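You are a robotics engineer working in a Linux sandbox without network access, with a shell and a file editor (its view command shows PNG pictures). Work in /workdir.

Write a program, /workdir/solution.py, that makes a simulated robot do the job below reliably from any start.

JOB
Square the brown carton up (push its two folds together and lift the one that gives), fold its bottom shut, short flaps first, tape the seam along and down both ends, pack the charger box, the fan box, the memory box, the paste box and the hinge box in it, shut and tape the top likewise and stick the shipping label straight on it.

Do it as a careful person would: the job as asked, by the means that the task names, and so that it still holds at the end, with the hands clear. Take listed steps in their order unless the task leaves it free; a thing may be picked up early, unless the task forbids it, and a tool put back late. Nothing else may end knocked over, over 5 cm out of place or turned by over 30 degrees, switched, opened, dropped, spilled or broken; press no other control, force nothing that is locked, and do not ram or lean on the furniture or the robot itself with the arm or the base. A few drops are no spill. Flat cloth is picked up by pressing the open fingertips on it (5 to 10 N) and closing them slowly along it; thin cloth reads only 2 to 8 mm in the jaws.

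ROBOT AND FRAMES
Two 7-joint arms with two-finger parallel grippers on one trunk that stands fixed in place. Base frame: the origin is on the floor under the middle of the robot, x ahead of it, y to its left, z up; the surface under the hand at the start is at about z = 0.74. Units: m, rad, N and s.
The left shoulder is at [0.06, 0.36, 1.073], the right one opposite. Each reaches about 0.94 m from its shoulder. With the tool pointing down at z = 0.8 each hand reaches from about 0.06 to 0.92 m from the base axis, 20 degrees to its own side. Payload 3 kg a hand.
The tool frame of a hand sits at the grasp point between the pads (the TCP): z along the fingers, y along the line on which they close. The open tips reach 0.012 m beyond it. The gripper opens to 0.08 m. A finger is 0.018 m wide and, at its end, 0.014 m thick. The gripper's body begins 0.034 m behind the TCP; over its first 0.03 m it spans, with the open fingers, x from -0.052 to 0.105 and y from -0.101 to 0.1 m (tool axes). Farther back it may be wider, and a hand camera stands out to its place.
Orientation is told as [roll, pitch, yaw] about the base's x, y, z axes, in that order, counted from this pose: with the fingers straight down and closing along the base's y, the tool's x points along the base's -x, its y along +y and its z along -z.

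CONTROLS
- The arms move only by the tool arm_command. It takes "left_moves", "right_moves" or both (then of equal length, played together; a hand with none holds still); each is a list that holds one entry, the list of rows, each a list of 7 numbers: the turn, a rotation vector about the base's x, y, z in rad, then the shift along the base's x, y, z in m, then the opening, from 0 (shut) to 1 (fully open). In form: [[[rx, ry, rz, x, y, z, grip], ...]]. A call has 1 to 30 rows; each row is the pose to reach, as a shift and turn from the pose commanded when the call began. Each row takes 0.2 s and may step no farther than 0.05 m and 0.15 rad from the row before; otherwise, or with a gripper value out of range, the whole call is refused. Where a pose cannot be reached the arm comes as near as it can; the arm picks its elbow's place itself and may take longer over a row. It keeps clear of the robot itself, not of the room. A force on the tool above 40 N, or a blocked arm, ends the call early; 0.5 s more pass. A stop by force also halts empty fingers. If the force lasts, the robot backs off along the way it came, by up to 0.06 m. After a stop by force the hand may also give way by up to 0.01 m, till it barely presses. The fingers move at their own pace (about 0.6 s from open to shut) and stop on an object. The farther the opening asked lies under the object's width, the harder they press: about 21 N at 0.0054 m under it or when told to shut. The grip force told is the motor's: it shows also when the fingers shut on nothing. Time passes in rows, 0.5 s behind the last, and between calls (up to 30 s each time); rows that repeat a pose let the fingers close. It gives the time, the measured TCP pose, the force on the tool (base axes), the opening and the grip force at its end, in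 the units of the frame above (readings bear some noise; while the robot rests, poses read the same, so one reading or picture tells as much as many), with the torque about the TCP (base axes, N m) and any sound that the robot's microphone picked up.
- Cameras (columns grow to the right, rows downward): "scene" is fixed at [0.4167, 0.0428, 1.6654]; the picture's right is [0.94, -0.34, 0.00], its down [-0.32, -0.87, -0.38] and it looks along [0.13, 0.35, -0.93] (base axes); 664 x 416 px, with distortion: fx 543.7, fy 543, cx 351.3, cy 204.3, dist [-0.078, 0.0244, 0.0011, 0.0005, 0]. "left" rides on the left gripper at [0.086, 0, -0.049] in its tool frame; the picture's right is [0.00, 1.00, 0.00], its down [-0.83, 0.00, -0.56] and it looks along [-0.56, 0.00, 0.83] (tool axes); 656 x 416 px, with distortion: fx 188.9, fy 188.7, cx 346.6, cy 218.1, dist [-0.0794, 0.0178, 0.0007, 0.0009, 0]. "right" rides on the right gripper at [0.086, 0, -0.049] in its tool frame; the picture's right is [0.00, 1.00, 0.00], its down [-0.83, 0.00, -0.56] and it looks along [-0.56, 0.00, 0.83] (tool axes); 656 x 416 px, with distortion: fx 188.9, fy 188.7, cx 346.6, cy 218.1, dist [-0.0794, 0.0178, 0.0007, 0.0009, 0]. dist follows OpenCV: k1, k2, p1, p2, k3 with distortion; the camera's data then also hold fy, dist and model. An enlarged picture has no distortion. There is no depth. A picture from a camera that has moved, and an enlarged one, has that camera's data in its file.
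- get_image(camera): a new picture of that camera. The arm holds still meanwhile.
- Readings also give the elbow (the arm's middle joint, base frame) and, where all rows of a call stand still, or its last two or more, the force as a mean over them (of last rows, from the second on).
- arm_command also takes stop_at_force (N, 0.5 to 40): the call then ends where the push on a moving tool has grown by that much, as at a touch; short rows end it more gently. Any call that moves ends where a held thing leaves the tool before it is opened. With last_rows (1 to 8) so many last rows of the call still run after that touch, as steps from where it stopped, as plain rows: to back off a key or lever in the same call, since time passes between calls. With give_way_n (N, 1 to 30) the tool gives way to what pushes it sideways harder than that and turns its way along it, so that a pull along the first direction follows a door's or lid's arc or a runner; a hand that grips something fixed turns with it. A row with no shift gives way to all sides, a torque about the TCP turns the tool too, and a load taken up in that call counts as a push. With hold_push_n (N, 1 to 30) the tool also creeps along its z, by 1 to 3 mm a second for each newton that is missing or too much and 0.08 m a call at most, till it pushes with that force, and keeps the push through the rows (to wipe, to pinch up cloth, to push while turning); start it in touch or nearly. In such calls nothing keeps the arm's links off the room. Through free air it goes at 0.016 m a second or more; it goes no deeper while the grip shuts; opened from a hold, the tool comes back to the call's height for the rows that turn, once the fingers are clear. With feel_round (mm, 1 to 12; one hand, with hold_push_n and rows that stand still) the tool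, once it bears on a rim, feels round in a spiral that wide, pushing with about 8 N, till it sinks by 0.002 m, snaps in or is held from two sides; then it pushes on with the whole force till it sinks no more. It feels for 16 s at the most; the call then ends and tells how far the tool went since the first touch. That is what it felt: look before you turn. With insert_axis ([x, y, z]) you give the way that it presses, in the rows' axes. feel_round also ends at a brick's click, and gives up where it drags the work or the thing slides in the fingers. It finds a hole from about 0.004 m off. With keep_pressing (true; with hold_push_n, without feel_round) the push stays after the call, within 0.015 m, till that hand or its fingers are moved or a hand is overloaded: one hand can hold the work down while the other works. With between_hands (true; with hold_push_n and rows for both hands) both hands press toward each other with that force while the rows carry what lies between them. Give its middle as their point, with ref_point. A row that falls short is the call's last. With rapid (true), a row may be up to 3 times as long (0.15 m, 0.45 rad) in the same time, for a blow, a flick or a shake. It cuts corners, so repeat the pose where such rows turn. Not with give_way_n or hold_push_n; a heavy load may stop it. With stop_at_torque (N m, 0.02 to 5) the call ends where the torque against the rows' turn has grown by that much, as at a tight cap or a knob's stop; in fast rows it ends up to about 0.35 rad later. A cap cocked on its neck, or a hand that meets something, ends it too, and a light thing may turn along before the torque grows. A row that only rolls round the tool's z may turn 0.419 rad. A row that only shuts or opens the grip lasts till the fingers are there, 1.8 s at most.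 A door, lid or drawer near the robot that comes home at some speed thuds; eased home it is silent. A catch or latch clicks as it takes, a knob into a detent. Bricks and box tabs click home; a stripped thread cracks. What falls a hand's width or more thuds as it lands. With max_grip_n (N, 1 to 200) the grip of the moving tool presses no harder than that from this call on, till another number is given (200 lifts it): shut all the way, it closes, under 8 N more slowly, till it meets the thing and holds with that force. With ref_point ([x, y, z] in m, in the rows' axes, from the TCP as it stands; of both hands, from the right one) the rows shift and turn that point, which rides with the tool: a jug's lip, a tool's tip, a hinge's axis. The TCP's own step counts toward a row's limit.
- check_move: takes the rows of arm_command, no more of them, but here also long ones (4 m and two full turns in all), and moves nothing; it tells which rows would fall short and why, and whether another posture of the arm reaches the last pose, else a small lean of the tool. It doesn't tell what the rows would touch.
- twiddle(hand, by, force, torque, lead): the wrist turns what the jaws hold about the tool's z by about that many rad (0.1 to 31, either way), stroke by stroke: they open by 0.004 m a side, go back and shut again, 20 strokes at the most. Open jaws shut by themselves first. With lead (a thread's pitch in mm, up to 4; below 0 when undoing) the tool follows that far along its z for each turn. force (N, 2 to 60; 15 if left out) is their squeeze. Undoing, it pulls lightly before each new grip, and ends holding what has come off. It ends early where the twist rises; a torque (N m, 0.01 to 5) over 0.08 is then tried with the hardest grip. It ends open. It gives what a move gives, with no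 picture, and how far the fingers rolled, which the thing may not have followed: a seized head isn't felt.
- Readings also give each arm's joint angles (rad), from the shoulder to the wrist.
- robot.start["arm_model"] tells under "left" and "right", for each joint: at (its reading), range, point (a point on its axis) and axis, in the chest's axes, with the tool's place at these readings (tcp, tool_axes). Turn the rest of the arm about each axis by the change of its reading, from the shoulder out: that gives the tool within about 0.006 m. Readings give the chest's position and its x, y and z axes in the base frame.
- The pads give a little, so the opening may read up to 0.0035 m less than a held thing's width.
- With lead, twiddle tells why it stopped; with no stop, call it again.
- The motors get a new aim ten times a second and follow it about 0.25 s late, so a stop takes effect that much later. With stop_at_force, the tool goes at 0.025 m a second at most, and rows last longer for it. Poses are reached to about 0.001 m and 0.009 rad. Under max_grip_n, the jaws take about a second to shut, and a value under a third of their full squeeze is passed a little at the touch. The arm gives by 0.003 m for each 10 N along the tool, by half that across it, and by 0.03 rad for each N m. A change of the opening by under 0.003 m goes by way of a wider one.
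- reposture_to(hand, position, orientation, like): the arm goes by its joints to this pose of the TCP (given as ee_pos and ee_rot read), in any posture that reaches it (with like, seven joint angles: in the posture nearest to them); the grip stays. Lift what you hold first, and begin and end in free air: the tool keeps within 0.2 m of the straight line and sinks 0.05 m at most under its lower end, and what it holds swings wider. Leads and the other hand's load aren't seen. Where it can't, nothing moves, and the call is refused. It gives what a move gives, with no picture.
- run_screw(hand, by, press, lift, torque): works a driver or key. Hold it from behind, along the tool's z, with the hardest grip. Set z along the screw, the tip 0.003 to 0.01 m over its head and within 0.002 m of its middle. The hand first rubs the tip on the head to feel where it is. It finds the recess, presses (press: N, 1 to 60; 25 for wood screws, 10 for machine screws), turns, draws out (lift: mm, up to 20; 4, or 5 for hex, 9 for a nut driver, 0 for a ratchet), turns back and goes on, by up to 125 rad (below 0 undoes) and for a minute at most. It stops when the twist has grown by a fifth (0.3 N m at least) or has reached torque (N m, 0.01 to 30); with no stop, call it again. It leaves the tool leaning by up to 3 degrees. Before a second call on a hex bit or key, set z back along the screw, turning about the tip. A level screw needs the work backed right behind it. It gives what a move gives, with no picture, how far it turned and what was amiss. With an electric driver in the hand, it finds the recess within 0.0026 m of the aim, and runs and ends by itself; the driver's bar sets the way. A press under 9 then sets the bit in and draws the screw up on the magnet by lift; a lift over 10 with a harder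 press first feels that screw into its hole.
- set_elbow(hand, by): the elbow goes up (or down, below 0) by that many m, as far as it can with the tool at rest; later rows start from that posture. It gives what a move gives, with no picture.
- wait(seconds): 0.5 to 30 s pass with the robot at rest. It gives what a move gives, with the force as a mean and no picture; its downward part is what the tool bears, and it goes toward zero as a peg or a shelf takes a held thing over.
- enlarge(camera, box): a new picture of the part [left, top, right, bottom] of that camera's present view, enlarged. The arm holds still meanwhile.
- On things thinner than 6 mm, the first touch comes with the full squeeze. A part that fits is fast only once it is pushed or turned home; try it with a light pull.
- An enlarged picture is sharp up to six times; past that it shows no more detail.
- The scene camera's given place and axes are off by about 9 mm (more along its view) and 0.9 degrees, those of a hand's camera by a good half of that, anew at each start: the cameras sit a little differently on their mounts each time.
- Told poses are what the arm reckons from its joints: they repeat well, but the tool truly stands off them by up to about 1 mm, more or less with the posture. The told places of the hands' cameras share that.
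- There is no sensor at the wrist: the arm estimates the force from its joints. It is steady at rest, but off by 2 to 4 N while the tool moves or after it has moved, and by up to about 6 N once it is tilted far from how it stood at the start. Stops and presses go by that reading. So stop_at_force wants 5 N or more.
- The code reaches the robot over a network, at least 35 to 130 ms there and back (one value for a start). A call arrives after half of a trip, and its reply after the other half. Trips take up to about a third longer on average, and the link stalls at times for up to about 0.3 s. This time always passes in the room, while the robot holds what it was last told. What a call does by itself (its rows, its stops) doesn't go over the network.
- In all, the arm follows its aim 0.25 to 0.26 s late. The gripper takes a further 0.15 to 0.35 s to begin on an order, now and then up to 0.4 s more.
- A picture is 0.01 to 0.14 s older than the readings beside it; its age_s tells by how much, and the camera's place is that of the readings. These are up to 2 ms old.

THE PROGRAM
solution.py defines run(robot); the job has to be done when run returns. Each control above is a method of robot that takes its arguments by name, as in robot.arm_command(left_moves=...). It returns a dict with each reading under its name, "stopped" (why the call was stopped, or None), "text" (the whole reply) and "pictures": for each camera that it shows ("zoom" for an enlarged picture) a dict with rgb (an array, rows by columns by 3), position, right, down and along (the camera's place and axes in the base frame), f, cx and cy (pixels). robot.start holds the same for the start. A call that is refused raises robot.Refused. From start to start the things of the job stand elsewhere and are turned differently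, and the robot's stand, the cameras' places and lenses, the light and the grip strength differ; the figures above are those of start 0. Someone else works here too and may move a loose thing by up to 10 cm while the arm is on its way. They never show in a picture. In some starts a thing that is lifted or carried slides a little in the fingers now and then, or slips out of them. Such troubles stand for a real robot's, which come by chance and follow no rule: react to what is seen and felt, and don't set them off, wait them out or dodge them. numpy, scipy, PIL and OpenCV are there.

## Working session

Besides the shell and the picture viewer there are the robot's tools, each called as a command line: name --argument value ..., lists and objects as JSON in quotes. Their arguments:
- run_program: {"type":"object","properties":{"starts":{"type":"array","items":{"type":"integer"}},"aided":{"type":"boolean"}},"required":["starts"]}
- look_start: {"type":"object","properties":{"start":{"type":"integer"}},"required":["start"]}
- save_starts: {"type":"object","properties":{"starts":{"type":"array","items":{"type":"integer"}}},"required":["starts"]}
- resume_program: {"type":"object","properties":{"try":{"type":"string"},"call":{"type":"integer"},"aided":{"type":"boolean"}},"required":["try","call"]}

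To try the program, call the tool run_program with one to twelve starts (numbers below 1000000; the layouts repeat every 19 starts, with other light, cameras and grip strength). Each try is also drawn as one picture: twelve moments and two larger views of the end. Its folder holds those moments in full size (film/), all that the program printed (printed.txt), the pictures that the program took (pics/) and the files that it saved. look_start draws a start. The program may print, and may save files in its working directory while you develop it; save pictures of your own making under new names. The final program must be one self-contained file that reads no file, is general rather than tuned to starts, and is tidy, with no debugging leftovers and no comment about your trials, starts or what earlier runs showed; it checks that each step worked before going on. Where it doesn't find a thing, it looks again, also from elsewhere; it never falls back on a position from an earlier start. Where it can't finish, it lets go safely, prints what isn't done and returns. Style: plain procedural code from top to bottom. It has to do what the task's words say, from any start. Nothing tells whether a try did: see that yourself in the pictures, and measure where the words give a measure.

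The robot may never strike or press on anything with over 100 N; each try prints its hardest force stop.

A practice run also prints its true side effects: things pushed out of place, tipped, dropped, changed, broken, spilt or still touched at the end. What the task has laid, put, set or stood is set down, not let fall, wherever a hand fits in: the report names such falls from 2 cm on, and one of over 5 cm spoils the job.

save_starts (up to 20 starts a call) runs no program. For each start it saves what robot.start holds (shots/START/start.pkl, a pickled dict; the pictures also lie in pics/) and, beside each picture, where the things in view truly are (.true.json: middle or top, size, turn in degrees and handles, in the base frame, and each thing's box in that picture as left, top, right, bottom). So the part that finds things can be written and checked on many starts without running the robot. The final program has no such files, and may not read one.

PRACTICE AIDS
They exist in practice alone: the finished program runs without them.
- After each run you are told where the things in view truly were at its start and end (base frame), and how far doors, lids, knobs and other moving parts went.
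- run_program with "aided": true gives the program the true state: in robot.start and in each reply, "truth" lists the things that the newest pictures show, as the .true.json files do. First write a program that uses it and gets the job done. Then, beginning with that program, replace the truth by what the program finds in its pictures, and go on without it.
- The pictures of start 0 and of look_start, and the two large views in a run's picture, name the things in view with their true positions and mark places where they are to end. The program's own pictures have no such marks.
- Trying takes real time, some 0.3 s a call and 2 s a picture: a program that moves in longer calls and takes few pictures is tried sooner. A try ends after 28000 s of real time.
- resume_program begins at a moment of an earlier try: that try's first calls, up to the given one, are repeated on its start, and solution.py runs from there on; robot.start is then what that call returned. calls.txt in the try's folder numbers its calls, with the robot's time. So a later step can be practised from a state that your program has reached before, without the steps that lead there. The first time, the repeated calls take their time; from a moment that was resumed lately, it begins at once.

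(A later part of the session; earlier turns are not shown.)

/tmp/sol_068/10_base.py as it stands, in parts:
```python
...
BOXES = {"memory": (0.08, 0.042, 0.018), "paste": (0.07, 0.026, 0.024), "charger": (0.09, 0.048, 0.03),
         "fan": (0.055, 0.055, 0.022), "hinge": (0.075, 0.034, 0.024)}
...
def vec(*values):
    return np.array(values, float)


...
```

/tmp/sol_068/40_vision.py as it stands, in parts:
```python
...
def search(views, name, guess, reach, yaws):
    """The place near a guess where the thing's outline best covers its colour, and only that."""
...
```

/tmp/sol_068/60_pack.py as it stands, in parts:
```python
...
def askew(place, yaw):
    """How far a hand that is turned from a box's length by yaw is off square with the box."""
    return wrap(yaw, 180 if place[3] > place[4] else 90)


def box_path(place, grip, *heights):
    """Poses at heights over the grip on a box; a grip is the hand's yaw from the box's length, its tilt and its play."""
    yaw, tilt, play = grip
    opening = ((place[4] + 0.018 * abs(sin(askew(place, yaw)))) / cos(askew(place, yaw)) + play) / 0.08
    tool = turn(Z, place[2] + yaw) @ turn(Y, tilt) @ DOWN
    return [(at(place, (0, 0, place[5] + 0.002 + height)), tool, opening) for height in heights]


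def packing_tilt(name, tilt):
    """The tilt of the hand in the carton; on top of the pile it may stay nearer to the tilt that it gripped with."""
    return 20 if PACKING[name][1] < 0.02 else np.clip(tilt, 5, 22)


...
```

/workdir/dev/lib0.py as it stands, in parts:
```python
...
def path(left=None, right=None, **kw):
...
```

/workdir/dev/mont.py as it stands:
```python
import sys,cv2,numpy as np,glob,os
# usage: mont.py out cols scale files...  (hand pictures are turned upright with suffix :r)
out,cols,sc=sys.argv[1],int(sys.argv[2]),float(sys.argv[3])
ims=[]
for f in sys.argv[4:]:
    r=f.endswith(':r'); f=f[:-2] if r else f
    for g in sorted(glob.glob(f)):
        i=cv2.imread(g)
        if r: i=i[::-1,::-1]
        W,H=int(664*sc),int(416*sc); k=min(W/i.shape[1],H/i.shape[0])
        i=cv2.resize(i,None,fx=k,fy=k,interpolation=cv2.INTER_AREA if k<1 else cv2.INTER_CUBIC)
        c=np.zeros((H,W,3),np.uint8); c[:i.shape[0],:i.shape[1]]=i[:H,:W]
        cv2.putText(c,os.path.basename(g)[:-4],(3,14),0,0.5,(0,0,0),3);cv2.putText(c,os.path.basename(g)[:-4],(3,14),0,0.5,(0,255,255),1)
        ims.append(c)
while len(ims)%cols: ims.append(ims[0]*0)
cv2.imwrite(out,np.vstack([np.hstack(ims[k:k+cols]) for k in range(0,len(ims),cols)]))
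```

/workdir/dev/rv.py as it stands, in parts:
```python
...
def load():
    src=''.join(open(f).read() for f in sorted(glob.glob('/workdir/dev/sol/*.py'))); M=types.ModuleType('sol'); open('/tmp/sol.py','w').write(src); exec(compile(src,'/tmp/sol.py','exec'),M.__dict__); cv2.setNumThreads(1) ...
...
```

run_program --starts '[100,101,102,103,104,105,106,107,108,109]'

```text
start 100: the program ran to its end; ended at 946 s after 403 calls; force stops 0; side effects: none; picture: runs/068_start100/film.png
truly, at the start (base frame, m): brown carton middle [0.364, 0.233, 0.742], turned -77.0 degrees; charger box middle [0.582, 0.419, 0.755], turned 109.0 degrees; brown carton inside top [0.326, 0.224, 0.818], turned -77.0 degrees; fan box middle [0.623, 0.301, 0.751], turned 170.0 degrees; memory box middle [0.551, 0.234, 0.749], turned -85.0 degrees; paste box middle [0.651, 0.159, 0.752], turned 90.0 degrees; hinge box middle [0.64, 0.059, 0.752], turned 50.0 degrees; shipping label middle [0.411, 0.455, 0.815], turned -92.0 degrees; label feeder middle [0.437, 0.454, 0.777], turned -92.0 degrees; red tape gun middle [0.452, -0.111, 0.769], turned 10.0 degrees; brown carton right top flap middle [0.483, 0.07, 0.744], turned to -0.0 degrees (shut 90.0, open 0.0); brown carton back top flap middle [0.479, 0.105, 0.751], turned to 0.0 degrees (shut 90.0, open 0.0); brown carton right wall middle [0.405, 0.052, 0.744], turned to 2.0 degrees (shut 90.0, open 0.0); brown carton back wall middle [0.398, 0.087, 0.751], turned to 178.0 degrees (shut 90.0, open 0.0); brown carton right bottom flap middle [0.327, 0.035, 0.744], turned to -0.0 degrees (shut 90.0, open 0.0); brown carton back bottom flap middle [0.316, 0.068, 0.751], turned to 0.0 degrees (shut 90.0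, open 0.0)
truly, at the end (base frame, m): brown carton middle [0.426, 0.227, 0.787], turned 18.0 degrees; shipping label middle [0.439, 0.19, 0.835], turned -72.0 degrees; brown carton front top flap middle [0.438, 0.191, 0.833], turned to 90.3 degrees (shut 90.0, open 0.0); brown carton back top flap middle [0.463, 0.117, 0.833], turned to 90.2 degrees (shut 90.0, open 0.0); brown carton left top flap middle [0.38, 0.131, 0.829], turned to 90.0 degrees (shut 90.0, open 0.0); brown carton right top flap middle [0.52, 0.177, 0.829], turned to 90.0 degrees (shut 90.0, open 0.0); label feeder middle [0.437, 0.454, 0.777], turned -92.0 degrees; red tape gun middle [0.453, -0.11, 0.769], turned 11.0 degrees; brown carton back wall middle [0.475, 0.081, 0.787], turned to 90.2 degrees (shut 90.0, open 0.0); brown carton left wall middle [0.344, 0.119, 0.787], turned to 89.8 degrees (shut 90.0, open 0.0)
truly, parts that move: brown carton right top flap turns from 90 (shut) to 0 (open) degrees: -0 at the start, -90.5 to 146.4 on the way, 90 at the end; brown carton back top flap turns from 90 (shut) to 0 (open) degrees: 0 at the start, -81.2 to 90.3 on the way, 90.2 at the end; brown carton right wall turns from 90 (shut) to 0 (open) degrees: 2 at the start, 2 to 135 on the way, 89.8 at the end; brown carton back wall turns from 90 (shut) to 0 (open) degrees: 178 at the start, 45 to 178 on the way, 90.2 at the end; brown carton right bottom flap turns from 90 (shut) to 0 (open) degrees: -0 at the start, -0 to 153.1 on the way, 89.7 at the end; brown carton back bottom flap turns from 90 (shut) to 0 (open) degrees: 0 at the start, -0.3 to 90.4 on the way, 90 at the end; brown carton left top flap turns from 90 (shut) to 0 (open) degrees: 0 at the start, -89.9 to 138.9 on the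 way, 90 at the end; brown carton left wall turns from 90 (shut) to 0 (open) degrees: 2 at the start, 2 to 135 on the way, 89.8 at the end
The carton is packed, taped and labelled.

start 101: the program ran to its end; ended at 892 s after 390 calls; force stops 0; side effects: none; picture: runs/068_start101/film.png
truly, at the start (base frame, m): charger box middle [0.683, 0.391, 0.755], turned 0.0 degrees; brown carton inside top [0.476, 0.176, 0.818], turned -111.0 degrees; fan box middle [0.726, 0.243, 0.751], turned -53.0 degrees; memory box middle [0.694, 0.128, 0.749], turned -86.0 degrees; paste box middle [0.756, 0.124, 0.752], turned -90.0 degrees; hinge box middle [0.661, 0.012, 0.752], turned -23.0 degrees; shipping label middle [0.45, 0.432, 0.815], turned -99.0 degrees; red tape gun middle [0.552, -0.161, 0.769], turned 10.0 degrees; brown carton back top flap middle [0.537, -0.008, 0.751], turned to 0.0 degrees (shut 90.0, open 0.0); label feeder middle [0.475, 0.428, 0.777], turned -99.0 degrees; brown carton front top flap middle [0.591, 0.131, 0.742], turned to 0.0 degrees (shut 90.0, open 0.0); brown carton left top flap middle [0.6, 0.166, 0.748], turned to 0.0 degrees (shut 90.0, open 0.0); brown carton back wall middle [0.459, 0.022, 0.751], turned to 178.0 degrees (shut 90.0, open 0.0); carton leaflet middle [0.915, 0.154, 0.873], turned -87.0 degrees; brown carton left wall middle [0.526, 0.194, 0.748], turned to 2.0 degrees (shut 90.0, open 0.0); red plug middle [0.578, -0.311, 0.745], turned -90.0 degrees
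truly, at the end (base frame, m): brown carton middle [0.48, 0.197, 0.787], turned 12.0 degrees; shipping label middle [0.487, 0.159, 0.835], turned -78.0 degrees; brown carton front top flap middle [0.488, 0.16, 0.833], turned to 90.3 degrees (shut 90.0, open 0.0); brown carton back top flap middle [0.503, 0.084, 0.833], turned to 90.3 degrees (shut 90.0, open 0.0); brown carton right top flap middle [0.568, 0.137, 0.829], turned to 90.0 degrees (shut 90.0, open 0.0); brown carton left top flap middle [0.423, 0.107, 0.829], turned to 90.0 degrees (shut 90.0, open 0.0); brown carton back wall middle [0.511, 0.047, 0.787], turned to 90.1 degrees (shut 90.0, open 0.0); label feeder middle [0.475, 0.428, 0.777], turned -99.0 degrees; red tape gun middle [0.554, -0.158, 0.769], turned 11.0 degrees; brown carton right wall middle [0.605, 0.145, 0.787], turned to 89.9 degrees (shut 90.0, open 0.0); brown carton left wall middle [0.386, 0.099, 0.787], turned to 89.9 degrees (shut 90.0, open 0.0)
truly, parts that move: brown carton back top flap turns from 90 (shut) to 0 (open) degrees: 0 at the start, -80.8 to 90.3 on the way, 90.3 at the end; brown carton front top flap turns from 90 (shut) to 0 (open) degrees: 0 at the start, -81.1 to 90.3 on the way, 90.3 at the end; brown carton left top flap turns from 90 (shut) to 0 (open) degrees: 0 at the start, -90.2 to 145.6 on the way, 90 at the end; brown carton back wall turns from 90 (shut) to 0 (open) degrees: 178 at the start, 45 to 178 on the way, 90.1 at the end; brown carton left wall turns from 90 (shut) to 0 (open) degrees: 2 at the start, 2 to 135 on the way, 89.9 at the end; brown carton left bottom flap turns from 90 (shut) to 0 (open) degrees: 0 at the start, 0 to 145 on the way, 89.7 at the end; brown carton front bottom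 flap turns from 90 (shut) to 0 (open) degrees: 0 at the start, -0.3 to 90.4 on the way, 90 at the end; brown carton back bottom flap turns from 90 (shut) to 0 (open) degrees: 0 at the start, -0.5 to 90.4 on the way, 90 at the end
The carton is packed, taped and labelled.

start 102: the program ran to its end; ended at 976 s after 430 calls; force stops 0; side effects: none; picture: runs/068_start102/film.png
truly, at the start (base frame, m): brown carton middle [0.536, 0.172, 0.742], turned -77.0 degrees; charger box middle [0.628, 0.446, 0.755], turned -50.0 degrees; brown carton inside top [0.497, 0.164, 0.818], turned -77.0 degrees; fan box middle [0.752, 0.233, 0.751], turned -162.0 degrees; memory box middle [0.698, 0.135, 0.749], turned -89.0 degrees; paste box middle [0.765, 0.103, 0.752], turned 90.0 degrees; hinge box middle [0.766, 0.0, 0.752], turned 84.0 degrees; shipping label middle [0.416, 0.42, 0.815], turned -100.0 degrees; label feeder middle [0.442, 0.415, 0.777], turned -100.0 degrees; brown carton left bottom flap middle [0.45, 0.189, 0.748], turned to 0.0 degrees (shut 90.0, open 0.0); brown carton left wall middle [0.528, 0.207, 0.748], turned to 2.0 degrees (shut 90.0, open 0.0); brown carton back bottom flap middle [0.487, 0.008, 0.751], turned to 0.0 degrees (shut 90.0, open 0.0); brown carton right bottom flap middle [0.498, -0.026, 0.744], turned to -0.0 degrees (shut 90.0, open 0.0); brown carton back wall middle [0.569, 0.026, 0.751], turned to 178.0 degrees (shut 90.0, open 0.0); brown carton front bottom flap middle [0.454, 0.154, 0.742], turned to 0.0 degrees (shut 90.0, open 0.0); brown carton left top flap middle [0.606, 0.224, 0.748], turned to 0.0 degrees (shut 90.0, open 0.0)
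truly, at the end (base frame, m): brown carton middle [0.481, 0.177, 0.787], turned 11.0 degrees; shipping label middle [0.489, 0.139, 0.835], turned -79.0 degrees; brown carton back top flap middle [0.503, 0.063, 0.833], turned to 90.3 degrees (shut 90.0, open 0.0); brown carton front top flap middle [0.488, 0.139, 0.833], turned to 90.3 degrees (shut 90.0, open 0.0); brown carton left top flap middle [0.424, 0.087, 0.829], turned to 90.0 degrees (shut 90.0, open 0.0); brown carton back wall middle [0.511, 0.026, 0.787], turned to 90.0 degrees (shut 90.0, open 0.0); label feeder middle [0.442, 0.415, 0.777], turned -100.0 degrees; brown carton right top flap middle [0.568, 0.116, 0.829], turned to 90.0 degrees (shut 90.0, open 0.0); red tape gun middle [0.553, -0.161, 0.769], turned 10.0 degrees; brown carton left wall middle [0.386, 0.08, 0.787], turned to 90.0 degrees (shut 90.0, open 0.0); brown carton right wall middle [0.606, 0.123, 0.787], turned to 90.0 degrees (shut 90.0, open 0.0)
truly, parts that move: brown carton left bottom flap turns from 90 (shut) to 0 (open) degrees: 0 at the start, 0 to 146.3 on the way, 89.7 at the end; brown carton left wall turns from 90 (shut) to 0 (open) degrees: 2 at the start, 2 to 135 on the way, 90 at the end; brown carton back bottom flap turns from 90 (shut) to 0 (open) degrees: 0 at the start, -0.3 to 90.3 on the way, 90 at the end; brown carton right bottom flap turns from 90 (shut) to 0 (open) degrees: -0 at the start, -0 to 146.5 on the way, 89.7 at the end; brown carton back wall turns from 90 (shut) to 0 (open) degrees: 178 at the start, 45 to 178 on the way, 90 at the end; brown carton front bottom flap turns from 90 (shut) to 0 (open) degrees: 0 at the start, -0.4 to 90.3 on the way, 90 at the end; brown carton left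 top flap turns from 90 (shut) to 0 (open) degrees: 0 at the start, -90.2 to 145.7 on the way, 90 at the end; brown carton front top flap turns from 90 (shut) to 0 (open) degrees: 0 at the start, -81.6 to 90.3 on the way, 90.3 at the end
Trouble in packing the charger box: stopped in row 7 (left hand): the held thing left the tool; the commanded pose is now the measured one.
Trouble in packing the fan box: stopped in row 7 (left hand): the held thing left the tool; the commanded pose is now the measured one.
The carton is packed, taped and labelled.

start 103: the program ran to its end; ended at 988 s after 447 calls; force stops 0; side effects: none; picture: runs/068_start103/film.png
truly, at the start (base frame, m): charger box middle [0.661, 0.237, 0.755], turned 88.0 degrees; brown carton inside top [0.448, 0.208, 0.818], turned -96.0 degrees; fan box middle [0.733, 0.195, 0.751], turned -175.0 degrees; memory box middle [0.712, 0.11, 0.749], turned -15.0 degrees; paste box middle [0.711, 0.033, 0.752], turned 3.0 degrees; hinge box middle [0.71, -0.023, 0.752], turned -13.0 degrees; shipping label middle [0.551, 0.442, 0.815], turned -103.0 degrees; brown carton left bottom flap middle [0.412, 0.247, 0.748], turned to 0.0 degrees (shut 90.0, open 0.0); label feeder middle [0.576, 0.436, 0.777], turned -103.0 degrees; brown carton front bottom flap middle [0.404, 0.212, 0.742], turned to 0.0 degrees (shut 90.0, open 0.0); brown carton left wall middle [0.491, 0.238, 0.748], turned to 2.0 degrees (shut 90.0, open 0.0); brown carton right bottom flap middle [0.388, 0.028, 0.744], turned to -0.0 degrees (shut 90.0, open 0.0); brown carton right wall middle [0.468, 0.019, 0.744], turned to 2.0 degrees (shut 90.0, open 0.0); brown carton back bottom flap middle [0.388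, 0.063, 0.751], turned to 0.0 degrees (shut 90.0, open 0.0); brown carton back wall middle [0.472, 0.054, 0.751], turned to 178.0 degrees (shut 90.0, open 0.0); brown carton right top flap middle [0.547, 0.011, 0.744], turned to -0.0 degrees (shut 90.0, open 0.0)
truly, at the end (base frame, m): brown carton middle [0.472, 0.172, 0.787], turned 12.0 degrees; shipping label middle [0.484, 0.135, 0.835], turned -78.0 degrees; brown carton back top flap middle [0.497, 0.059, 0.833], turned to 90.2 degrees (shut 90.0, open 0.0); brown carton front top flap middle [0.48, 0.134, 0.833], turned to 90.3 degrees (shut 90.0, open 0.0); brown carton left top flap middle [0.416, 0.081, 0.829], turned to 90.0 degrees (shut 90.0, open 0.0); brown carton back wall middle [0.505, 0.021, 0.787], turned to 90.2 degrees (shut 90.0, open 0.0); brown carton right top flap middle [0.561, 0.112, 0.829], turned to 90.0 degrees (shut 90.0, open 0.0); red tape gun middle [0.553, -0.159, 0.769], turned 10.0 degrees; label feeder middle [0.576, 0.436, 0.777], turned -103.0 degrees; brown carton left wall middle [0.379, 0.073, 0.787], turned to 89.8 degrees (shut 90.0, open 0.0); brown carton right wall middle [0.598, 0.12, 0.787], turned to 89.8 degrees (shut 90.0, open 0.0)
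truly, parts that move: brown carton left bottom flap turns from 90 (shut) to 0 (open) degrees: 0 at the start, 0 to 147.2 on the way, 89.7 at the end; brown carton front bottom flap turns from 90 (shut) to 0 (open) degrees: 0 at the start, -0.4 to 90.3 on the way, 90 at the end; brown carton left wall turns from 90 (shut) to 0 (open) degrees: 2 at the start, 2 to 135 on the way, 89.8 at the end; brown carton right bottom flap turns from 90 (shut) to 0 (open) degrees: -0 at the start, -0 to 146.6 on the way, 89.7 at the end; brown carton right wall turns from 90 (shut) to 0 (open) degrees: 2 at the start, 2 to 135 on the way, 89.8 at the end; brown carton back bottom flap turns from 90 (shut) to 0 (open) degrees: 0 at the start, -0.2 to 90.3 on the way, 90 at the end; brown carton back wall turns from 90 (shut) to 0 (open) degrees: 178 at the start, 45 to 178 on the way, 90.2 at the end; brown carton right top flap turns from 90 (shut) to 0 (open) degrees: -0 at the start, -89.4 to 146.3 on the way, 90 at the end
Trouble in packing the charger box: the fingers meet something at the charger box.
Trouble in packing the hinge box: stopped (right hand): the held thing left the tool; the commanded pose is now the measured one.
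Trouble in packing the hinge box: the hinge has moved.
The carton is packed, taped and labelled.

start 104: the program ran to its end; ended at 890 s after 385 calls; force stops 0; side effects: none; picture: runs/068_start104/film.png
truly, at the start (base frame, m): charger box middle [0.689, 0.436, 0.755], turned -115.0 degrees; brown carton inside top [0.484, 0.294, 0.818], turned -102.0 degrees; fan box middle [0.716, 0.255, 0.751], turned -127.0 degrees; memory box middle [0.684, 0.166, 0.749], turned 9.0 degrees; paste box middle [0.692, 0.085, 0.752], turned -24.0 degrees; hinge box middle [0.741, 0.017, 0.752], turned 1.0 degrees; shipping label middle [0.54, 0.494, 0.815], turned -96.0 degrees; label feeder middle [0.566, 0.491, 0.777], turned -96.0 degrees; brown carton left bottom flap middle [0.452, 0.337, 0.748], turned to 0.0 degrees (shut 90.0, open 0.0); brown carton front bottom flap middle [0.441, 0.303, 0.742], turned to 0.0 degrees (shut 90.0, open 0.0); brown carton left wall middle [0.53, 0.32, 0.748], turned to 2.0 degrees (shut 90.0, open 0.0); brown carton back wall middle [0.492, 0.139, 0.751], turned to 178.0 degrees (shut 90.0, open 0.0); red tape gun middle [0.552, -0.111, 0.769], turned 10.0 degrees; brown carton back top flap middle [0.573, 0.122, 0.751], turned to 0.0 degrees (shut 90.0, open 0.0); brown carton back bottom flap middle [0.41, 0.157, 0.751], turned to 0.0 degrees (shut 90.0, open 0.0); brown carton left top flap middle [0.608, 0.303, 0.748], turned to 0.0 degrees (shut 90.0, open 0.0)
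truly, at the end (base frame, m): brown carton middle [0.478, 0.205, 0.787], turned 12.0 degrees; shipping label middle [0.488, 0.168, 0.835], turned -78.0 degrees; brown carton back top flap middle [0.504, 0.092, 0.833], turned to 90.3 degrees (shut 90.0, open 0.0); brown carton front top flap middle [0.486, 0.167, 0.833], turned to 90.3 degrees (shut 90.0, open 0.0); brown carton left top flap middle [0.423, 0.115, 0.829], turned to 90.0 degrees (shut 90.0, open 0.0); brown carton back wall middle [0.512, 0.055, 0.787], turned to 90.7 degrees (shut 90.0, open 0.0); brown carton right top flap middle [0.567, 0.145, 0.829], turned to 90.0 degrees (shut 90.0, open 0.0); red tape gun middle [0.556, -0.109, 0.769], turned 10.0 degrees; label feeder middle [0.566, 0.491, 0.777], turned -96.0 degrees; brown carton left wall middle [0.386, 0.106, 0.787], turned to 89.3 degrees (shut 90.0, open 0.0); brown carton right wall middle [0.605, 0.153, 0.787], turned to 89.3 degrees (shut 90.0, open 0.0)
truly, parts that move: brown carton left bottom flap turns from 90 (shut) to 0 (open) degrees: 0 at the start, 0 to 149.2 on the way, 89.7 at the end; brown carton front bottom flap turns from 90 (shut) to 0 (open) degrees: 0 at the start, -0.2 to 90.3 on the way, 90 at the end; brown carton left wall turns from 90 (shut) to 0 (open) degrees: 2 at the start, 2 to 135 on the way, 89.3 at the end; brown carton back wall turns from 90 (shut) to 0 (open) degrees: 178 at the start, 45 to 178 on the way, 90.7 at the end; brown carton back top flap turns from 90 (shut) to 0 (open) degrees: 0 at the start, -80.2 to 90.3 on the way, 90.3 at the end; brown carton back bottom flap turns from 90 (shut) to 0 (open) degrees: 0 at the start, -0.3 to 90.4 on the way, 90 at the end; brown carton left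 top flap turns from 90 (shut) to 0 (open) degrees: 0 at the start, -90.1 to 145.8 on the way, 90 at the end; brown carton front top flap turns from 90 (shut) to 0 (open) degrees: 0 at the start, -81.7 to 90.3 on the way, 90.3 at the end
The carton is packed, taped and labelled.

start 105: the program ran to its end; ended at 943 s after 419 calls; force stops 1, the hardest at 40 N; side effects: none; picture: runs/068_start105/film.png
truly, at the start (base frame, m): brown carton middle [0.47, 0.203, 0.742], turned -75.0 degrees; charger box middle [0.746, 0.383, 0.755], turned 171.0 degrees; brown carton inside top [0.432, 0.193, 0.818], turned -75.0 degrees; fan box middle [0.692, 0.241, 0.751], turned -162.0 degrees; memory box middle [0.726, 0.135, 0.749], turned -178.0 degrees; paste box middle [0.654, 0.109, 0.752], turned -91.0 degrees; hinge box middle [0.761, 0.04, 0.752], turned 13.0 degrees; shipping label middle [0.438, 0.447, 0.815], turned -86.0 degrees; label feeder middle [0.464, 0.449, 0.777], turned -86.0 degrees; brown carton right bottom flap middle [0.441, 0.004, 0.744], turned to -0.0 degrees (shut 90.0, open 0.0); brown carton right wall middle [0.518, 0.024, 0.744], turned to 2.0 degrees (shut 90.0, open 0.0); brown carton back bottom flap middle [0.428, 0.037, 0.751], turned to 0.0 degrees (shut 90.0, open 0.0); brown carton back wall middle [0.509, 0.058, 0.751], turned to 178.0 degrees (shut 90.0, open 0.0); red tape gun middle [0.552, -0.161, 0.769], turned 10.0 degrees; brown carton right top flap middle [0.595, 0.045, 0.744], turned to -0.0 degrees (shut 90.0, open 0.0); brown carton back top flap middle [0.59, 0.08, 0.751], turned to 0.0 degrees (shut 90.0, open 0.0)
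truly, at the end (base frame, m): brown carton middle [0.5, 0.16, 0.787], turned 11.0 degrees; shipping label middle [0.508, 0.122, 0.835], turned -79.0 degrees; brown carton back top flap middle [0.524, 0.047, 0.833], turned to 90.3 degrees (shut 90.0, open 0.0); brown carton left top flap middle [0.443, 0.071, 0.829], turned to 90.0 degrees (shut 90.0, open 0.0); brown carton front top flap middle [0.507, 0.123, 0.833], turned to 90.3 degrees (shut 90.0, open 0.0); brown carton back wall middle [0.531, 0.01, 0.787], turned to 90.4 degrees (shut 90.0, open 0.0); brown carton right top flap middle [0.588, 0.1, 0.829], turned to 90.0 degrees (shut 90.0, open 0.0); red tape gun middle [0.555, -0.161, 0.769], turned 10.0 degrees; label feeder middle [0.464, 0.449, 0.777], turned -86.0 degrees; brown carton left wall middle [0.406, 0.063, 0.787], turned to 89.6 degrees (shut 90.0, open 0.0); brown carton right wall middle [0.625, 0.107, 0.787], turned to 89.6 degrees (shut 90.0, open 0.0)
truly, parts that move: brown carton right bottom flap turns from 90 (shut) to 0 (open) degrees: -0 at the start, -0 to 152.3 on the way, 89.7 at the end; brown carton right wall turns from 90 (shut) to 0 (open) degrees: 2 at the start, 2 to 135 on the way, 89.6 at the end; brown carton back bottom flap turns from 90 (shut) to 0 (open) degrees: 0 at the start, -0.6 to 90.4 on the way, 90 at the end; brown carton back wall turns from 90 (shut) to 0 (open) degrees: 178 at the start, 45 to 178 on the way, 90.4 at the end; brown carton right top flap turns from 90 (shut) to 0 (open) degrees: -0 at the start, -90.7 to 146.4 on the way, 90 at the end; brown carton back top flap turns from 90 (shut) to 0 (open) degrees: 0 at the start, -81.4 to 90.3 on the way, 90.3 at the end; brown carton left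 top flap turns from 90 (shut) to 0 (open) degrees: 0 at the start, -90.3 to 138.9 on the way, 90 at the end; brown carton left wall turns from 90 (shut) to 0 (open) degrees: 2 at the start, 2 to 135 on the way, 89.6 at the end
Trouble in packing the memory box: the jaws do not close on the memory box.
Trouble in packing the paste box: stopped in row 15 (left hand): the force on the tool passed its limit at 40 N (the readings are from after the stop); the commanded pose is now the measured one.
The carton is packed, taped and labelled.

start 106: the program ran to its end; ended at 1056 s after 495 calls; force stops 0; side effects: none; picture: runs/068_start106/film.png
truly, at the start (base frame, m): charger box middle [0.74, 0.43, 0.755], turned -105.0 degrees; brown carton inside top [0.481, 0.251, 0.818], turned -94.0 degrees; fan box middle [0.718, 0.297, 0.751], turned -64.0 degrees; memory box middle [0.769, 0.174, 0.749], turned -79.0 degrees; paste box middle [0.736, 0.086, 0.752], turned 26.0 degrees; hinge box middle [0.716, 0.016, 0.752], turned -9.0 degrees; shipping label middle [0.587, 0.506, 0.815], turned -104.0 degrees; brown carton right top flap middle [0.587, 0.058, 0.744], turned to -0.0 degrees (shut 90.0, open 0.0); brown carton back top flap middle [0.593, 0.092, 0.751], turned to 0.0 degrees (shut 90.0, open 0.0); red tape gun middle [0.602, -0.111, 0.769], turned 10.0 degrees; brown carton right wall middle [0.507, 0.063, 0.744], turned to 2.0 degrees (shut 90.0, open 0.0); brown carton back wall middle [0.51, 0.098, 0.751], turned to 178.0 degrees (shut 90.0, open 0.0); brown carton right bottom flap middle [0.428, 0.069, 0.744], turned to -0.0 degrees (shut 90.0, open 0.0); brown carton back bottom flap middle [0.426, 0.104, 0.751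], turned to 0.0 degrees (shut 90.0, open 0.0); brown carton front top flap middle [0.604, 0.242, 0.742], turned to 0.0 degrees (shut 90.0, open 0.0); brown carton left bottom flap middle [0.443, 0.288, 0.748], turned to 0.0 degrees (shut 90.0, open 0.0)
truly, at the end (base frame, m): brown carton middle [0.522, 0.209, 0.787], turned 12.0 degrees; shipping label middle [0.533, 0.171, 0.835], turned -78.0 degrees; brown carton back top flap middle [0.547, 0.096, 0.833], turned to 90.2 degrees (shut 90.0, open 0.0); brown carton left top flap middle [0.466, 0.119, 0.829], turned to 90.0 degrees (shut 90.0, open 0.0); brown carton front top flap middle [0.53, 0.171, 0.833], turned to 90.3 degrees (shut 90.0, open 0.0); brown carton back wall middle [0.555, 0.058, 0.787], turned to 90.5 degrees (shut 90.0, open 0.0); brown carton right top flap middle [0.611, 0.148, 0.829], turned to 90.0 degrees (shut 90.0, open 0.0); red tape gun middle [0.605, -0.11, 0.769], turned 10.0 degrees; brown carton left wall middle [0.429, 0.111, 0.787], turned to 89.5 degrees (shut 90.0, open 0.0); label feeder middle [0.613, 0.499, 0.777], turned -104.0 degrees; brown carton right wall middle [0.648, 0.156, 0.787], turned to 89.5 degrees (shut 90.0, open 0.0)
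truly, parts that move: brown carton right top flap turns from 90 (shut) to 0 (open) degrees: -0 at the start, -89.7 to 146.3 on the way, 90 at the end; brown carton back top flap turns from 90 (shut) to 0 (open) degrees: 0 at the start, -80.9 to 90.3 on the way, 90.2 at the end; brown carton right wall turns from 90 (shut) to 0 (open) degrees: 2 at the start, 2 to 135 on the way, 89.5 at the end; brown carton back wall turns from 90 (shut) to 0 (open) degrees: 178 at the start, 45 to 178 on the way, 90.5 at the end; brown carton right bottom flap turns from 90 (shut) to 0 (open) degrees: -0 at the start, -0 to 150 on the way, 89.7 at the end; brown carton back bottom flap turns from 90 (shut) to 0 (open) degrees: 0 at the start, -0.4 to 90.4 on the way, 90 at the end; brown carton front top flap turns from 90 (shut) to 0 (open) degrees: 0 at the start, -80.6 to 90.3 on the way, 90.3 at the end; brown carton left bottom flap turns from 90 (shut) to 0 (open) degrees: 0 at the start, 0 to 142.9 on the way, 89.7 at the end
Trouble in packing the fan box: the fingers meet something at the fan box.
Trouble in packing the fan box: the jaws do not close on the fan box.
Trouble in packing the fan box: the jaws do not close on the fan box.
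Trouble in packing the fan box: the jaws do not close on the fan box.
Trouble in packing the fan box: the jaws do not close on the fan box.
The carton is packed, taped and labelled.

start 107: the program ran to its end; ended at 701 s after 339 calls; force stops 0; side effects: none; picture: runs/068_start107/film.png
truly, at the start (base frame, m): brown carton middle [0.43, 0.241, 0.742], turned -92.0 degrees; charger box middle [0.645, 0.482, 0.755], turned -15.0 degrees; brown carton inside top [0.39, 0.243, 0.818], turned -92.0 degrees; fan box middle [0.632, 0.368, 0.751], turned -165.0 degrees; memory box middle [0.61, 0.126, 0.749], turned 101.0 degrees; paste box middle [0.637, 0.253, 0.752], turned 35.0 degrees; hinge box middle [0.709, 0.04, 0.752], turned 34.0 degrees; shipping label middle [0.426, 0.458, 0.815], turned -84.0 degrees; brown carton back top flap middle [0.508, 0.088, 0.751], turned to 0.0 degrees (shut 90.0, open 0.0); label feeder middle [0.452, 0.461, 0.777], turned -84.0 degrees; brown carton back wall middle [0.424, 0.091, 0.751], turned to 178.0 degrees (shut 90.0, open 0.0); brown carton right top flap middle [0.502, 0.053, 0.744], turned to -0.0 degrees (shut 90.0, open 0.0); brown carton right wall middle [0.423, 0.056, 0.744], turned to 2.0 degrees (shut 90.0, open 0.0); brown carton back bottom flap middle [0.34, 0.095, 0.751], turned to 0.0 degrees (shut 90.0, open 0.0); brown carton right bottom flap middle [0.343, 0.059, 0.744], turned to -0.0 degrees (shut 90.0, open 0.0); red tape gun middle [0.502, -0.111, 0.769], turned 10.0 degrees
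truly, at the end (base frame, m): brown carton middle [0.343, 0.174, 0.787], turned 89.0 degrees; charger box middle [0.645, 0.484, 0.755], turned -19.0 degrees; brown carton inside top [0.42, 0.173, 0.748], turned 89.0 degrees; fan box middle [0.632, 0.368, 0.751], turned -165.0 degrees; memory box middle [0.41, 0.241, 0.756], turned -172.0 degrees; paste box middle [0.403, 0.128, 0.759], turned 166.0 degrees; hinge box middle [0.709, 0.04, 0.752], turned 34.0 degrees; shipping label middle [0.426, 0.458, 0.815], turned -84.0 degrees; label feeder middle [0.452, 0.461, 0.777], turned -84.0 degrees; brown carton right top flap middle [0.422, 0.313, 0.855], turned to -47.8 degrees (shut 90.0, open 0.0); brown carton right wall middle [0.422, 0.285, 0.787], turned to 89.6 degrees (shut 90.0, open 0.0); brown carton back top flap middle [0.522, 0.172, 0.861], turned to -42.1 degrees (shut 90.0, open 0.0); carton leaflet middle [0.866, 0.232, 0.873], turned -90.0 degrees; brown carton back wall middle [0.497, 0.172, 0.787], turned to 90.4 degrees (shut 90.0, open 0.0); brown carton right bottom flap middle [0.421, 0.247, 0.746], turned to 89.9 degrees (shut 90.0, open 0.0); brown carton back bottom flap middle [0.459, 0.173, 0.742], turned to 90.1 degrees (shut 90.0, open 0.0)
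truly, parts that move: brown carton back top flap turns from 90 (shut) to 0 (open) degrees: 0 at the start, -81.1 to 1.2 on the way, -42.1 at the end; brown carton back wall turns from 90 (shut) to 0 (open) degrees: 178 at the start, 45 to 178 on the way, 90.4 at the end; brown carton right top flap turns from 90 (shut) to 0 (open) degrees: -0 at the start, -90.4 to -0 on the way, -47.8 at the end; brown carton right wall turns from 90 (shut) to 0 (open) degrees: 2 at the start, 2 to 135 on the way, 89.6 at the end; brown carton back bottom flap turns from 90 (shut) to 0 (open) degrees: 0 at the start, -0.4 to 90.4 on the way, 90.1 at the end; brown carton right bottom flap turns from 90 (shut) to 0 (open) degrees: -0 at the start, -0 to 142.4 on the way, 89.9 at the end; brown carton left bottom flap turns from 90 (shut) to 0 (open) degrees: 0 at the start, 0 to 152 on the way, 89.9 at the end; brown carton left wall turns from 90 (shut) to 0 (open) degrees: 2 at the start, 2 to 135 on the way, 89.6 at the end
Trouble in packing the charger box: the jaws do not close on the charger box.
Trouble in packing the charger box: the jaws do not close on the charger box.
Trouble in packing the charger box: the jaws do not close on the charger box.
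Trouble in packing the charger box: the jaws do not close on the charger box.
Trouble in packing the charger box: the jaws do not close on the charger box.
Trouble in packing the charger box: the jaws do not close on the charger box.
Not done: packing the charger box, packing the fan box, packing the hinge box, folding the top, taping the top, sticking the label on, pressing the label down.

start 108: the program ran to its end; ended at 894 s after 378 calls; force stops 0; side effects: none; picture: runs/068_start108/film.png
truly, at the start (base frame, m): brown carton middle [0.477, 0.163, 0.742], turned -69.0 degrees; charger box middle [0.714, 0.407, 0.755], turned -72.0 degrees; brown carton inside top [0.44, 0.149, 0.818], turned -69.0 degrees; fan box middle [0.739, 0.224, 0.751], turned -98.0 degrees; memory box middle [0.667, 0.14, 0.749], turned -83.0 degrees; paste box middle [0.739, 0.104, 0.752], turned -70.0 degrees; hinge box middle [0.735, -0.013, 0.752], turned 29.0 degrees; shipping label middle [0.48, 0.459, 0.815], turned -92.0 degrees; brown carton back wall middle [0.531, 0.024, 0.751], turned to 178.0 degrees (shut 90.0, open 0.0); brown carton back top flap middle [0.609, 0.054, 0.751], turned to 0.0 degrees (shut 90.0, open 0.0); brown carton back bottom flap middle [0.453, -0.007, 0.751], turned to 0.0 degrees (shut 90.0, open 0.0); red tape gun middle [0.552, -0.161, 0.769], turned 10.0 degrees; label feeder middle [0.506, 0.458, 0.777], turned -92.0 degrees; brown carton front top flap middle [0.555, 0.194, 0.742], turned to 0.0 degrees (shut 90.0, open 0.0); brown carton front bottom flap middle [0.399, 0.133, 0.742], turned to 0.0 degrees (shut 90.0, open 0.0); brown carton left wall middle [0.464, 0.196, 0.748], turned to 2.0 degrees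 (shut 90.0, open 0.0)
truly, at the end (base frame, m): brown carton middle [0.475, 0.196, 0.787], turned 12.0 degrees; shipping label middle [0.485, 0.159, 0.835], turned -78.0 degrees; brown carton front top flap middle [0.483, 0.158, 0.833], turned to 90.3 degrees (shut 90.0, open 0.0); brown carton back top flap middle [0.5, 0.083, 0.833], turned to 90.3 degrees (shut 90.0, open 0.0); brown carton right top flap middle [0.563, 0.136, 0.829], turned to 90.0 degrees (shut 90.0, open 0.0); brown carton left top flap middle [0.419, 0.105, 0.829], turned to 90.0 degrees (shut 90.0, open 0.0); brown carton back wall middle [0.508, 0.046, 0.787], turned to 90.5 degrees (shut 90.0, open 0.0); red tape gun middle [0.553, -0.159, 0.769], turned 10.0 degrees; label feeder middle [0.506, 0.458, 0.777], turned -92.0 degrees; brown carton left wall middle [0.382, 0.097, 0.787], turned to 89.5 degrees (shut 90.0, open 0.0)
truly, parts that move: brown carton back wall turns from 90 (shut) to 0 (open) degrees: 178 at the start, 45 to 178 on the way, 90.5 at the end; brown carton back top flap turns from 90 (shut) to 0 (open) degrees: 0 at the start, -81.3 to 90.3 on the way, 90.3 at the end; brown carton back bottom flap turns from 90 (shut) to 0 (open) degrees: 0 at the start, -0.3 to 90.3 on the way, 90 at the end; brown carton front top flap turns from 90 (shut) to 0 (open) degrees: 0 at the start, -80.7 to 90.3 on the way, 90.3 at the end; brown carton front bottom flap turns from 90 (shut) to 0 (open) degrees: 0 at the start, -0.5 to 90.3 on the way, 90 at the end; brown carton left wall turns from 90 (shut) to 0 (open) degrees: 2 at the start, 2 to 135 on the way, 89.5 at the end; brown carton left top flap turns from 90 (shut) to 0 (open) degrees: 0 at the start, -90.2 to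 139 on the way, 90 at the end; brown carton left bottom flap turns from 90 (shut) to 0 (open) degrees: 0 at the start, 0 to 144.8 on the way, 89.7 at the end
The carton is packed, taped and labelled.

start 109: the program ran to its end; ended at 872 s after 379 calls; force stops 0; side effects: none; picture: runs/068_start109/film.png
truly, at the start (base frame, m): charger box middle [0.713, 0.407, 0.755], turned -103.0 degrees; brown carton inside top [0.473, 0.265, 0.818], turned -90.0 degrees; fan box middle [0.735, 0.283, 0.751], turned 148.0 degrees; memory box middle [0.698, 0.185, 0.749], turned -89.0 degrees; paste box middle [0.698, 0.1, 0.752], turned -2.0 degrees; hinge box middle [0.715, 0.028, 0.752], turned 21.0 degrees; shipping label middle [0.523, 0.49, 0.815], turned -90.0 degrees; red tape gun middle [0.552, -0.111, 0.769], turned 10.0 degrees; label feeder middle [0.549, 0.49, 0.777], turned -90.0 degrees; brown carton back top flap middle [0.597, 0.115, 0.751], turned to 0.0 degrees (shut 90.0, open 0.0); brown carton right wall middle [0.513, 0.08, 0.744], turned to 2.0 degrees (shut 90.0, open 0.0); brown carton back wall middle [0.513, 0.115, 0.751], turned to 178.0 degrees (shut 90.0, open 0.0); brown carton left bottom flap middle [0.433, 0.3, 0.748], turned to 0.0 degrees (shut 90.0, open 0.0); brown carton left wall middle [0.513, 0.3, 0.748], turned to 2.0 degrees (shut 90.0, open 0.0); red plug middle [0.578, -0.261, 0.745], turned -90.0 degrees; brown carton right bottom flap middle [0.433, 0.08, 0.744], turned to -0.0 degrees (shut 90.0, open 0.0)
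truly, at the end (base frame, m): brown carton middle [0.485, 0.202, 0.787], turned 11.0 degrees; shipping label middle [0.494, 0.165, 0.835], turned -78.0 degrees; brown carton back top flap middle [0.509, 0.089, 0.833], turned to 90.3 degrees (shut 90.0, open 0.0); brown carton left top flap middle [0.429, 0.113, 0.829], turned to 90.0 degrees (shut 90.0, open 0.0); brown carton front top flap middle [0.493, 0.165, 0.833], turned to 90.3 degrees (shut 90.0, open 0.0); brown carton back wall middle [0.517, 0.052, 0.787], turned to 90.7 degrees (shut 90.0, open 0.0); brown carton right top flap middle [0.573, 0.141, 0.829], turned to 90.0 degrees (shut 90.0, open 0.0); red tape gun middle [0.55, -0.109, 0.769], turned 10.0 degrees; label feeder middle [0.549, 0.49, 0.777], turned -90.0 degrees; brown carton left wall middle [0.391, 0.105, 0.787], turned to 89.3 degrees (shut 90.0, open 0.0); brown carton right wall middle [0.611, 0.149, 0.787], turned to 89.3 degrees (shut 90.0, open 0.0)
truly, parts that move: brown carton back top flap turns from 90 (shut) to 0 (open) degrees: 0 at the start, -81.3 to 90.3 on the way, 90.3 at the end; brown carton right wall turns from 90 (shut) to 0 (open) degrees: 2 at the start, 2 to 135 on the way, 89.3 at the end; brown carton back wall turns from 90 (shut) to 0 (open) degrees: 178 at the start, 45 to 178 on the way, 90.7 at the end; brown carton left bottom flap turns from 90 (shut) to 0 (open) degrees: 0 at the start, 0 to 145 on the way, 89.7 at the end; brown carton left wall turns from 90 (shut) to 0 (open) degrees: 2 at the start, 2 to 135 on the way, 89.3 at the end; brown carton right bottom flap turns from 90 (shut) to 0 (open) degrees: -0 at the start, -0 to 149.4 on the way, 89.7 at the end; brown carton front bottom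 flap turns from 90 (shut) to 0 (open) degrees: 0 at the start, -0.4 to 90.3 on the way, 90 at the end; brown carton left top flap turns from 90 (shut) to 0 (open) degrees: 0 at the start, -90.5 to 139 on the way, 90 at the end
The carton is packed, taped and labelled.
```

```bash
cd /workdir
tail -45 runs/068_start107/calls.txt | tr '\n' ';'; ls runs/068_start107/pics | grep png | tail -12; python3 dev/mont.py /tmp/m.png 3 0.8 $(ls runs/068_start107/pics/*left.png | tail -12 | awk 'NR%2==0')
```

```text
295 640.2 s arm_command;296 641.6 s arm_command;297 644.1 s arm_command;298 645.1 s arm_command;299 645.9 s arm_command;300 648.2 s reposture_to;301 650.7 s reposture_to;302 652.6 s arm_command;303 652.6 s get_image;304 652.7 s get_image;305 655.7 s reposture_to;306 656.5 s arm_command;307 658.8 s reposture_to;308 660.2 s arm_command;309 661.5 s arm_command;310 661.6 s get_image;311 662.6 s arm_command;312 664.0 s arm_command;313 665.9 s arm_command;314 667.4 s wait;315 668.5 s arm_command;316 669.8 s arm_command;317 672.4 s arm_command;318 673.3 s arm_command;319 674.1 s arm_command;320 676.4 s reposture_to;321 678.3 s reposture_to;322 679.3 s arm_command;323 679.3 s get_image;324 679.4 s get_image;325 682.7 s reposture_to;326 683.5 s arm_command;327 685.7 s reposture_to;328 687.0 s arm_command;329 688.3 s arm_command;330 688.4 s get_image;331 689.4 s arm_command;332 690.8 s arm_command;333 692.6 s arm_command;334 694.2 s wait;335 695.2 s arm_command;336 696.6 s arm_command;337 699.2 s arm_command;338 700.1 s arm_command;339 701.0 s arm_command;299_left.png
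300_right.png
306_left.png
320_left.png
321_right.png
327_left.png
340_left.png
341_right.png
348_left.png
361_left.png
362_right.png
368_left.png
```

View /tmp/m.png

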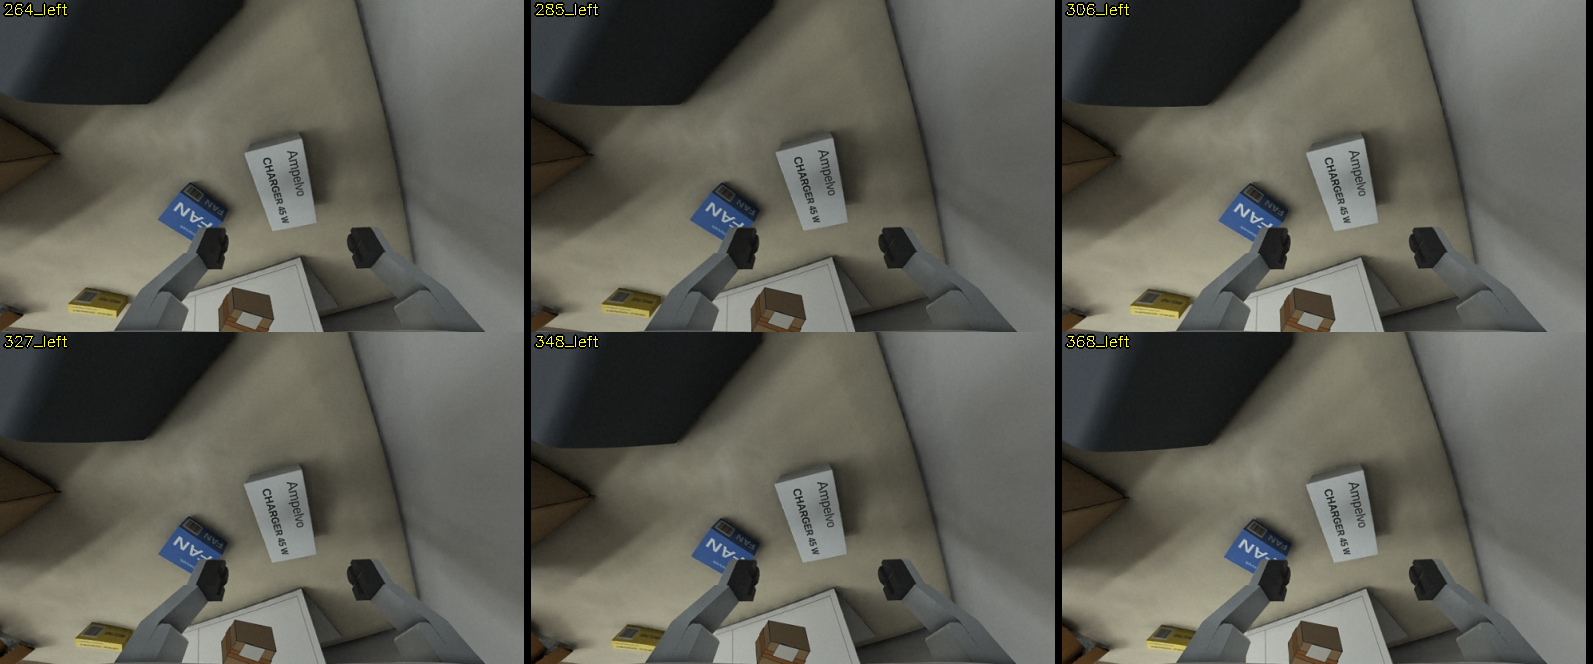

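```bash
cd /workdir; cat > /tmp/ask.py <<'E'
import sys,re,glob,itertools; sys.path.insert(0,'/workdir/dev')
from rv import *
M=load(); out={}
for f in sorted(glob.glob('runs/05[5-9]*/log.txt')+glob.glob('runs/06[0-9]*/log.txt')+glob.glob('runs/07*/log.txt')):
    name=None
    for l in open(f):
        m=re.match(r"JOB \d+ pack \('(\w+)'",l)
        if m: name=m[1]
        m=re.search(r'roomiest plan_pick:\d+ (\S+) (left|right) (\d+)',l)
        if m: idx=int(m[3]); seq=[]
        m=re.search(r'mv (pick|put_in):(\d+) .* o([\d.]+)',l)
        if m:
            seq.append(float(m[3]))
            if len(seq)==6:
                place=M.vec(0,0,0,*M.BOXES[name])
                grips=[g for g in itertools.product(range(0,360,15),(-16,-4,8,20,32),(0.012,0.022)) if abs(M.askew(place,g[0]))<=30 and M.box_path(place,g,0)[0][2]<=1 and abs(g[1]-M.packing_tilt(name,g[1]))<26]
                g=grips[idx]; out.setdefault((abs(M.askew(place,g[0])),name),[]).append('%.0f/%.0f(t%d)'%(seq[3]-1000*place[4],seq[5]-1000*place[4],g[1]))
for k in sorted(out): print(k,len(out[k]),' '.join(out[k][:14]))
E
python3 /tmp/ask.py; python3 dev/mont.py /tmp/m.png 3 0.8 $(python3 - <<'E'
import glob,os
for s in (105,106):
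    L=sorted(glob.glob('/workdir/runs/068_start%d/pics/*.png'%s)); n=[int(os.path.basename(f)[:3]) for f in L]
    single=[f for f,k in zip(L,n) if k-1 not in n and k+1 not in n and k>150]
    print(*(single[:6] if s==105 else single[3:9]))
E
)
```

```text
Traceback (most recent call last):
  File "/tmp/ask.py", line 13, in <module>
    seq.append(float(m[3]))
    ^^^
NameError: name 'seq' is not defined. Did you mean: 'set'?
```

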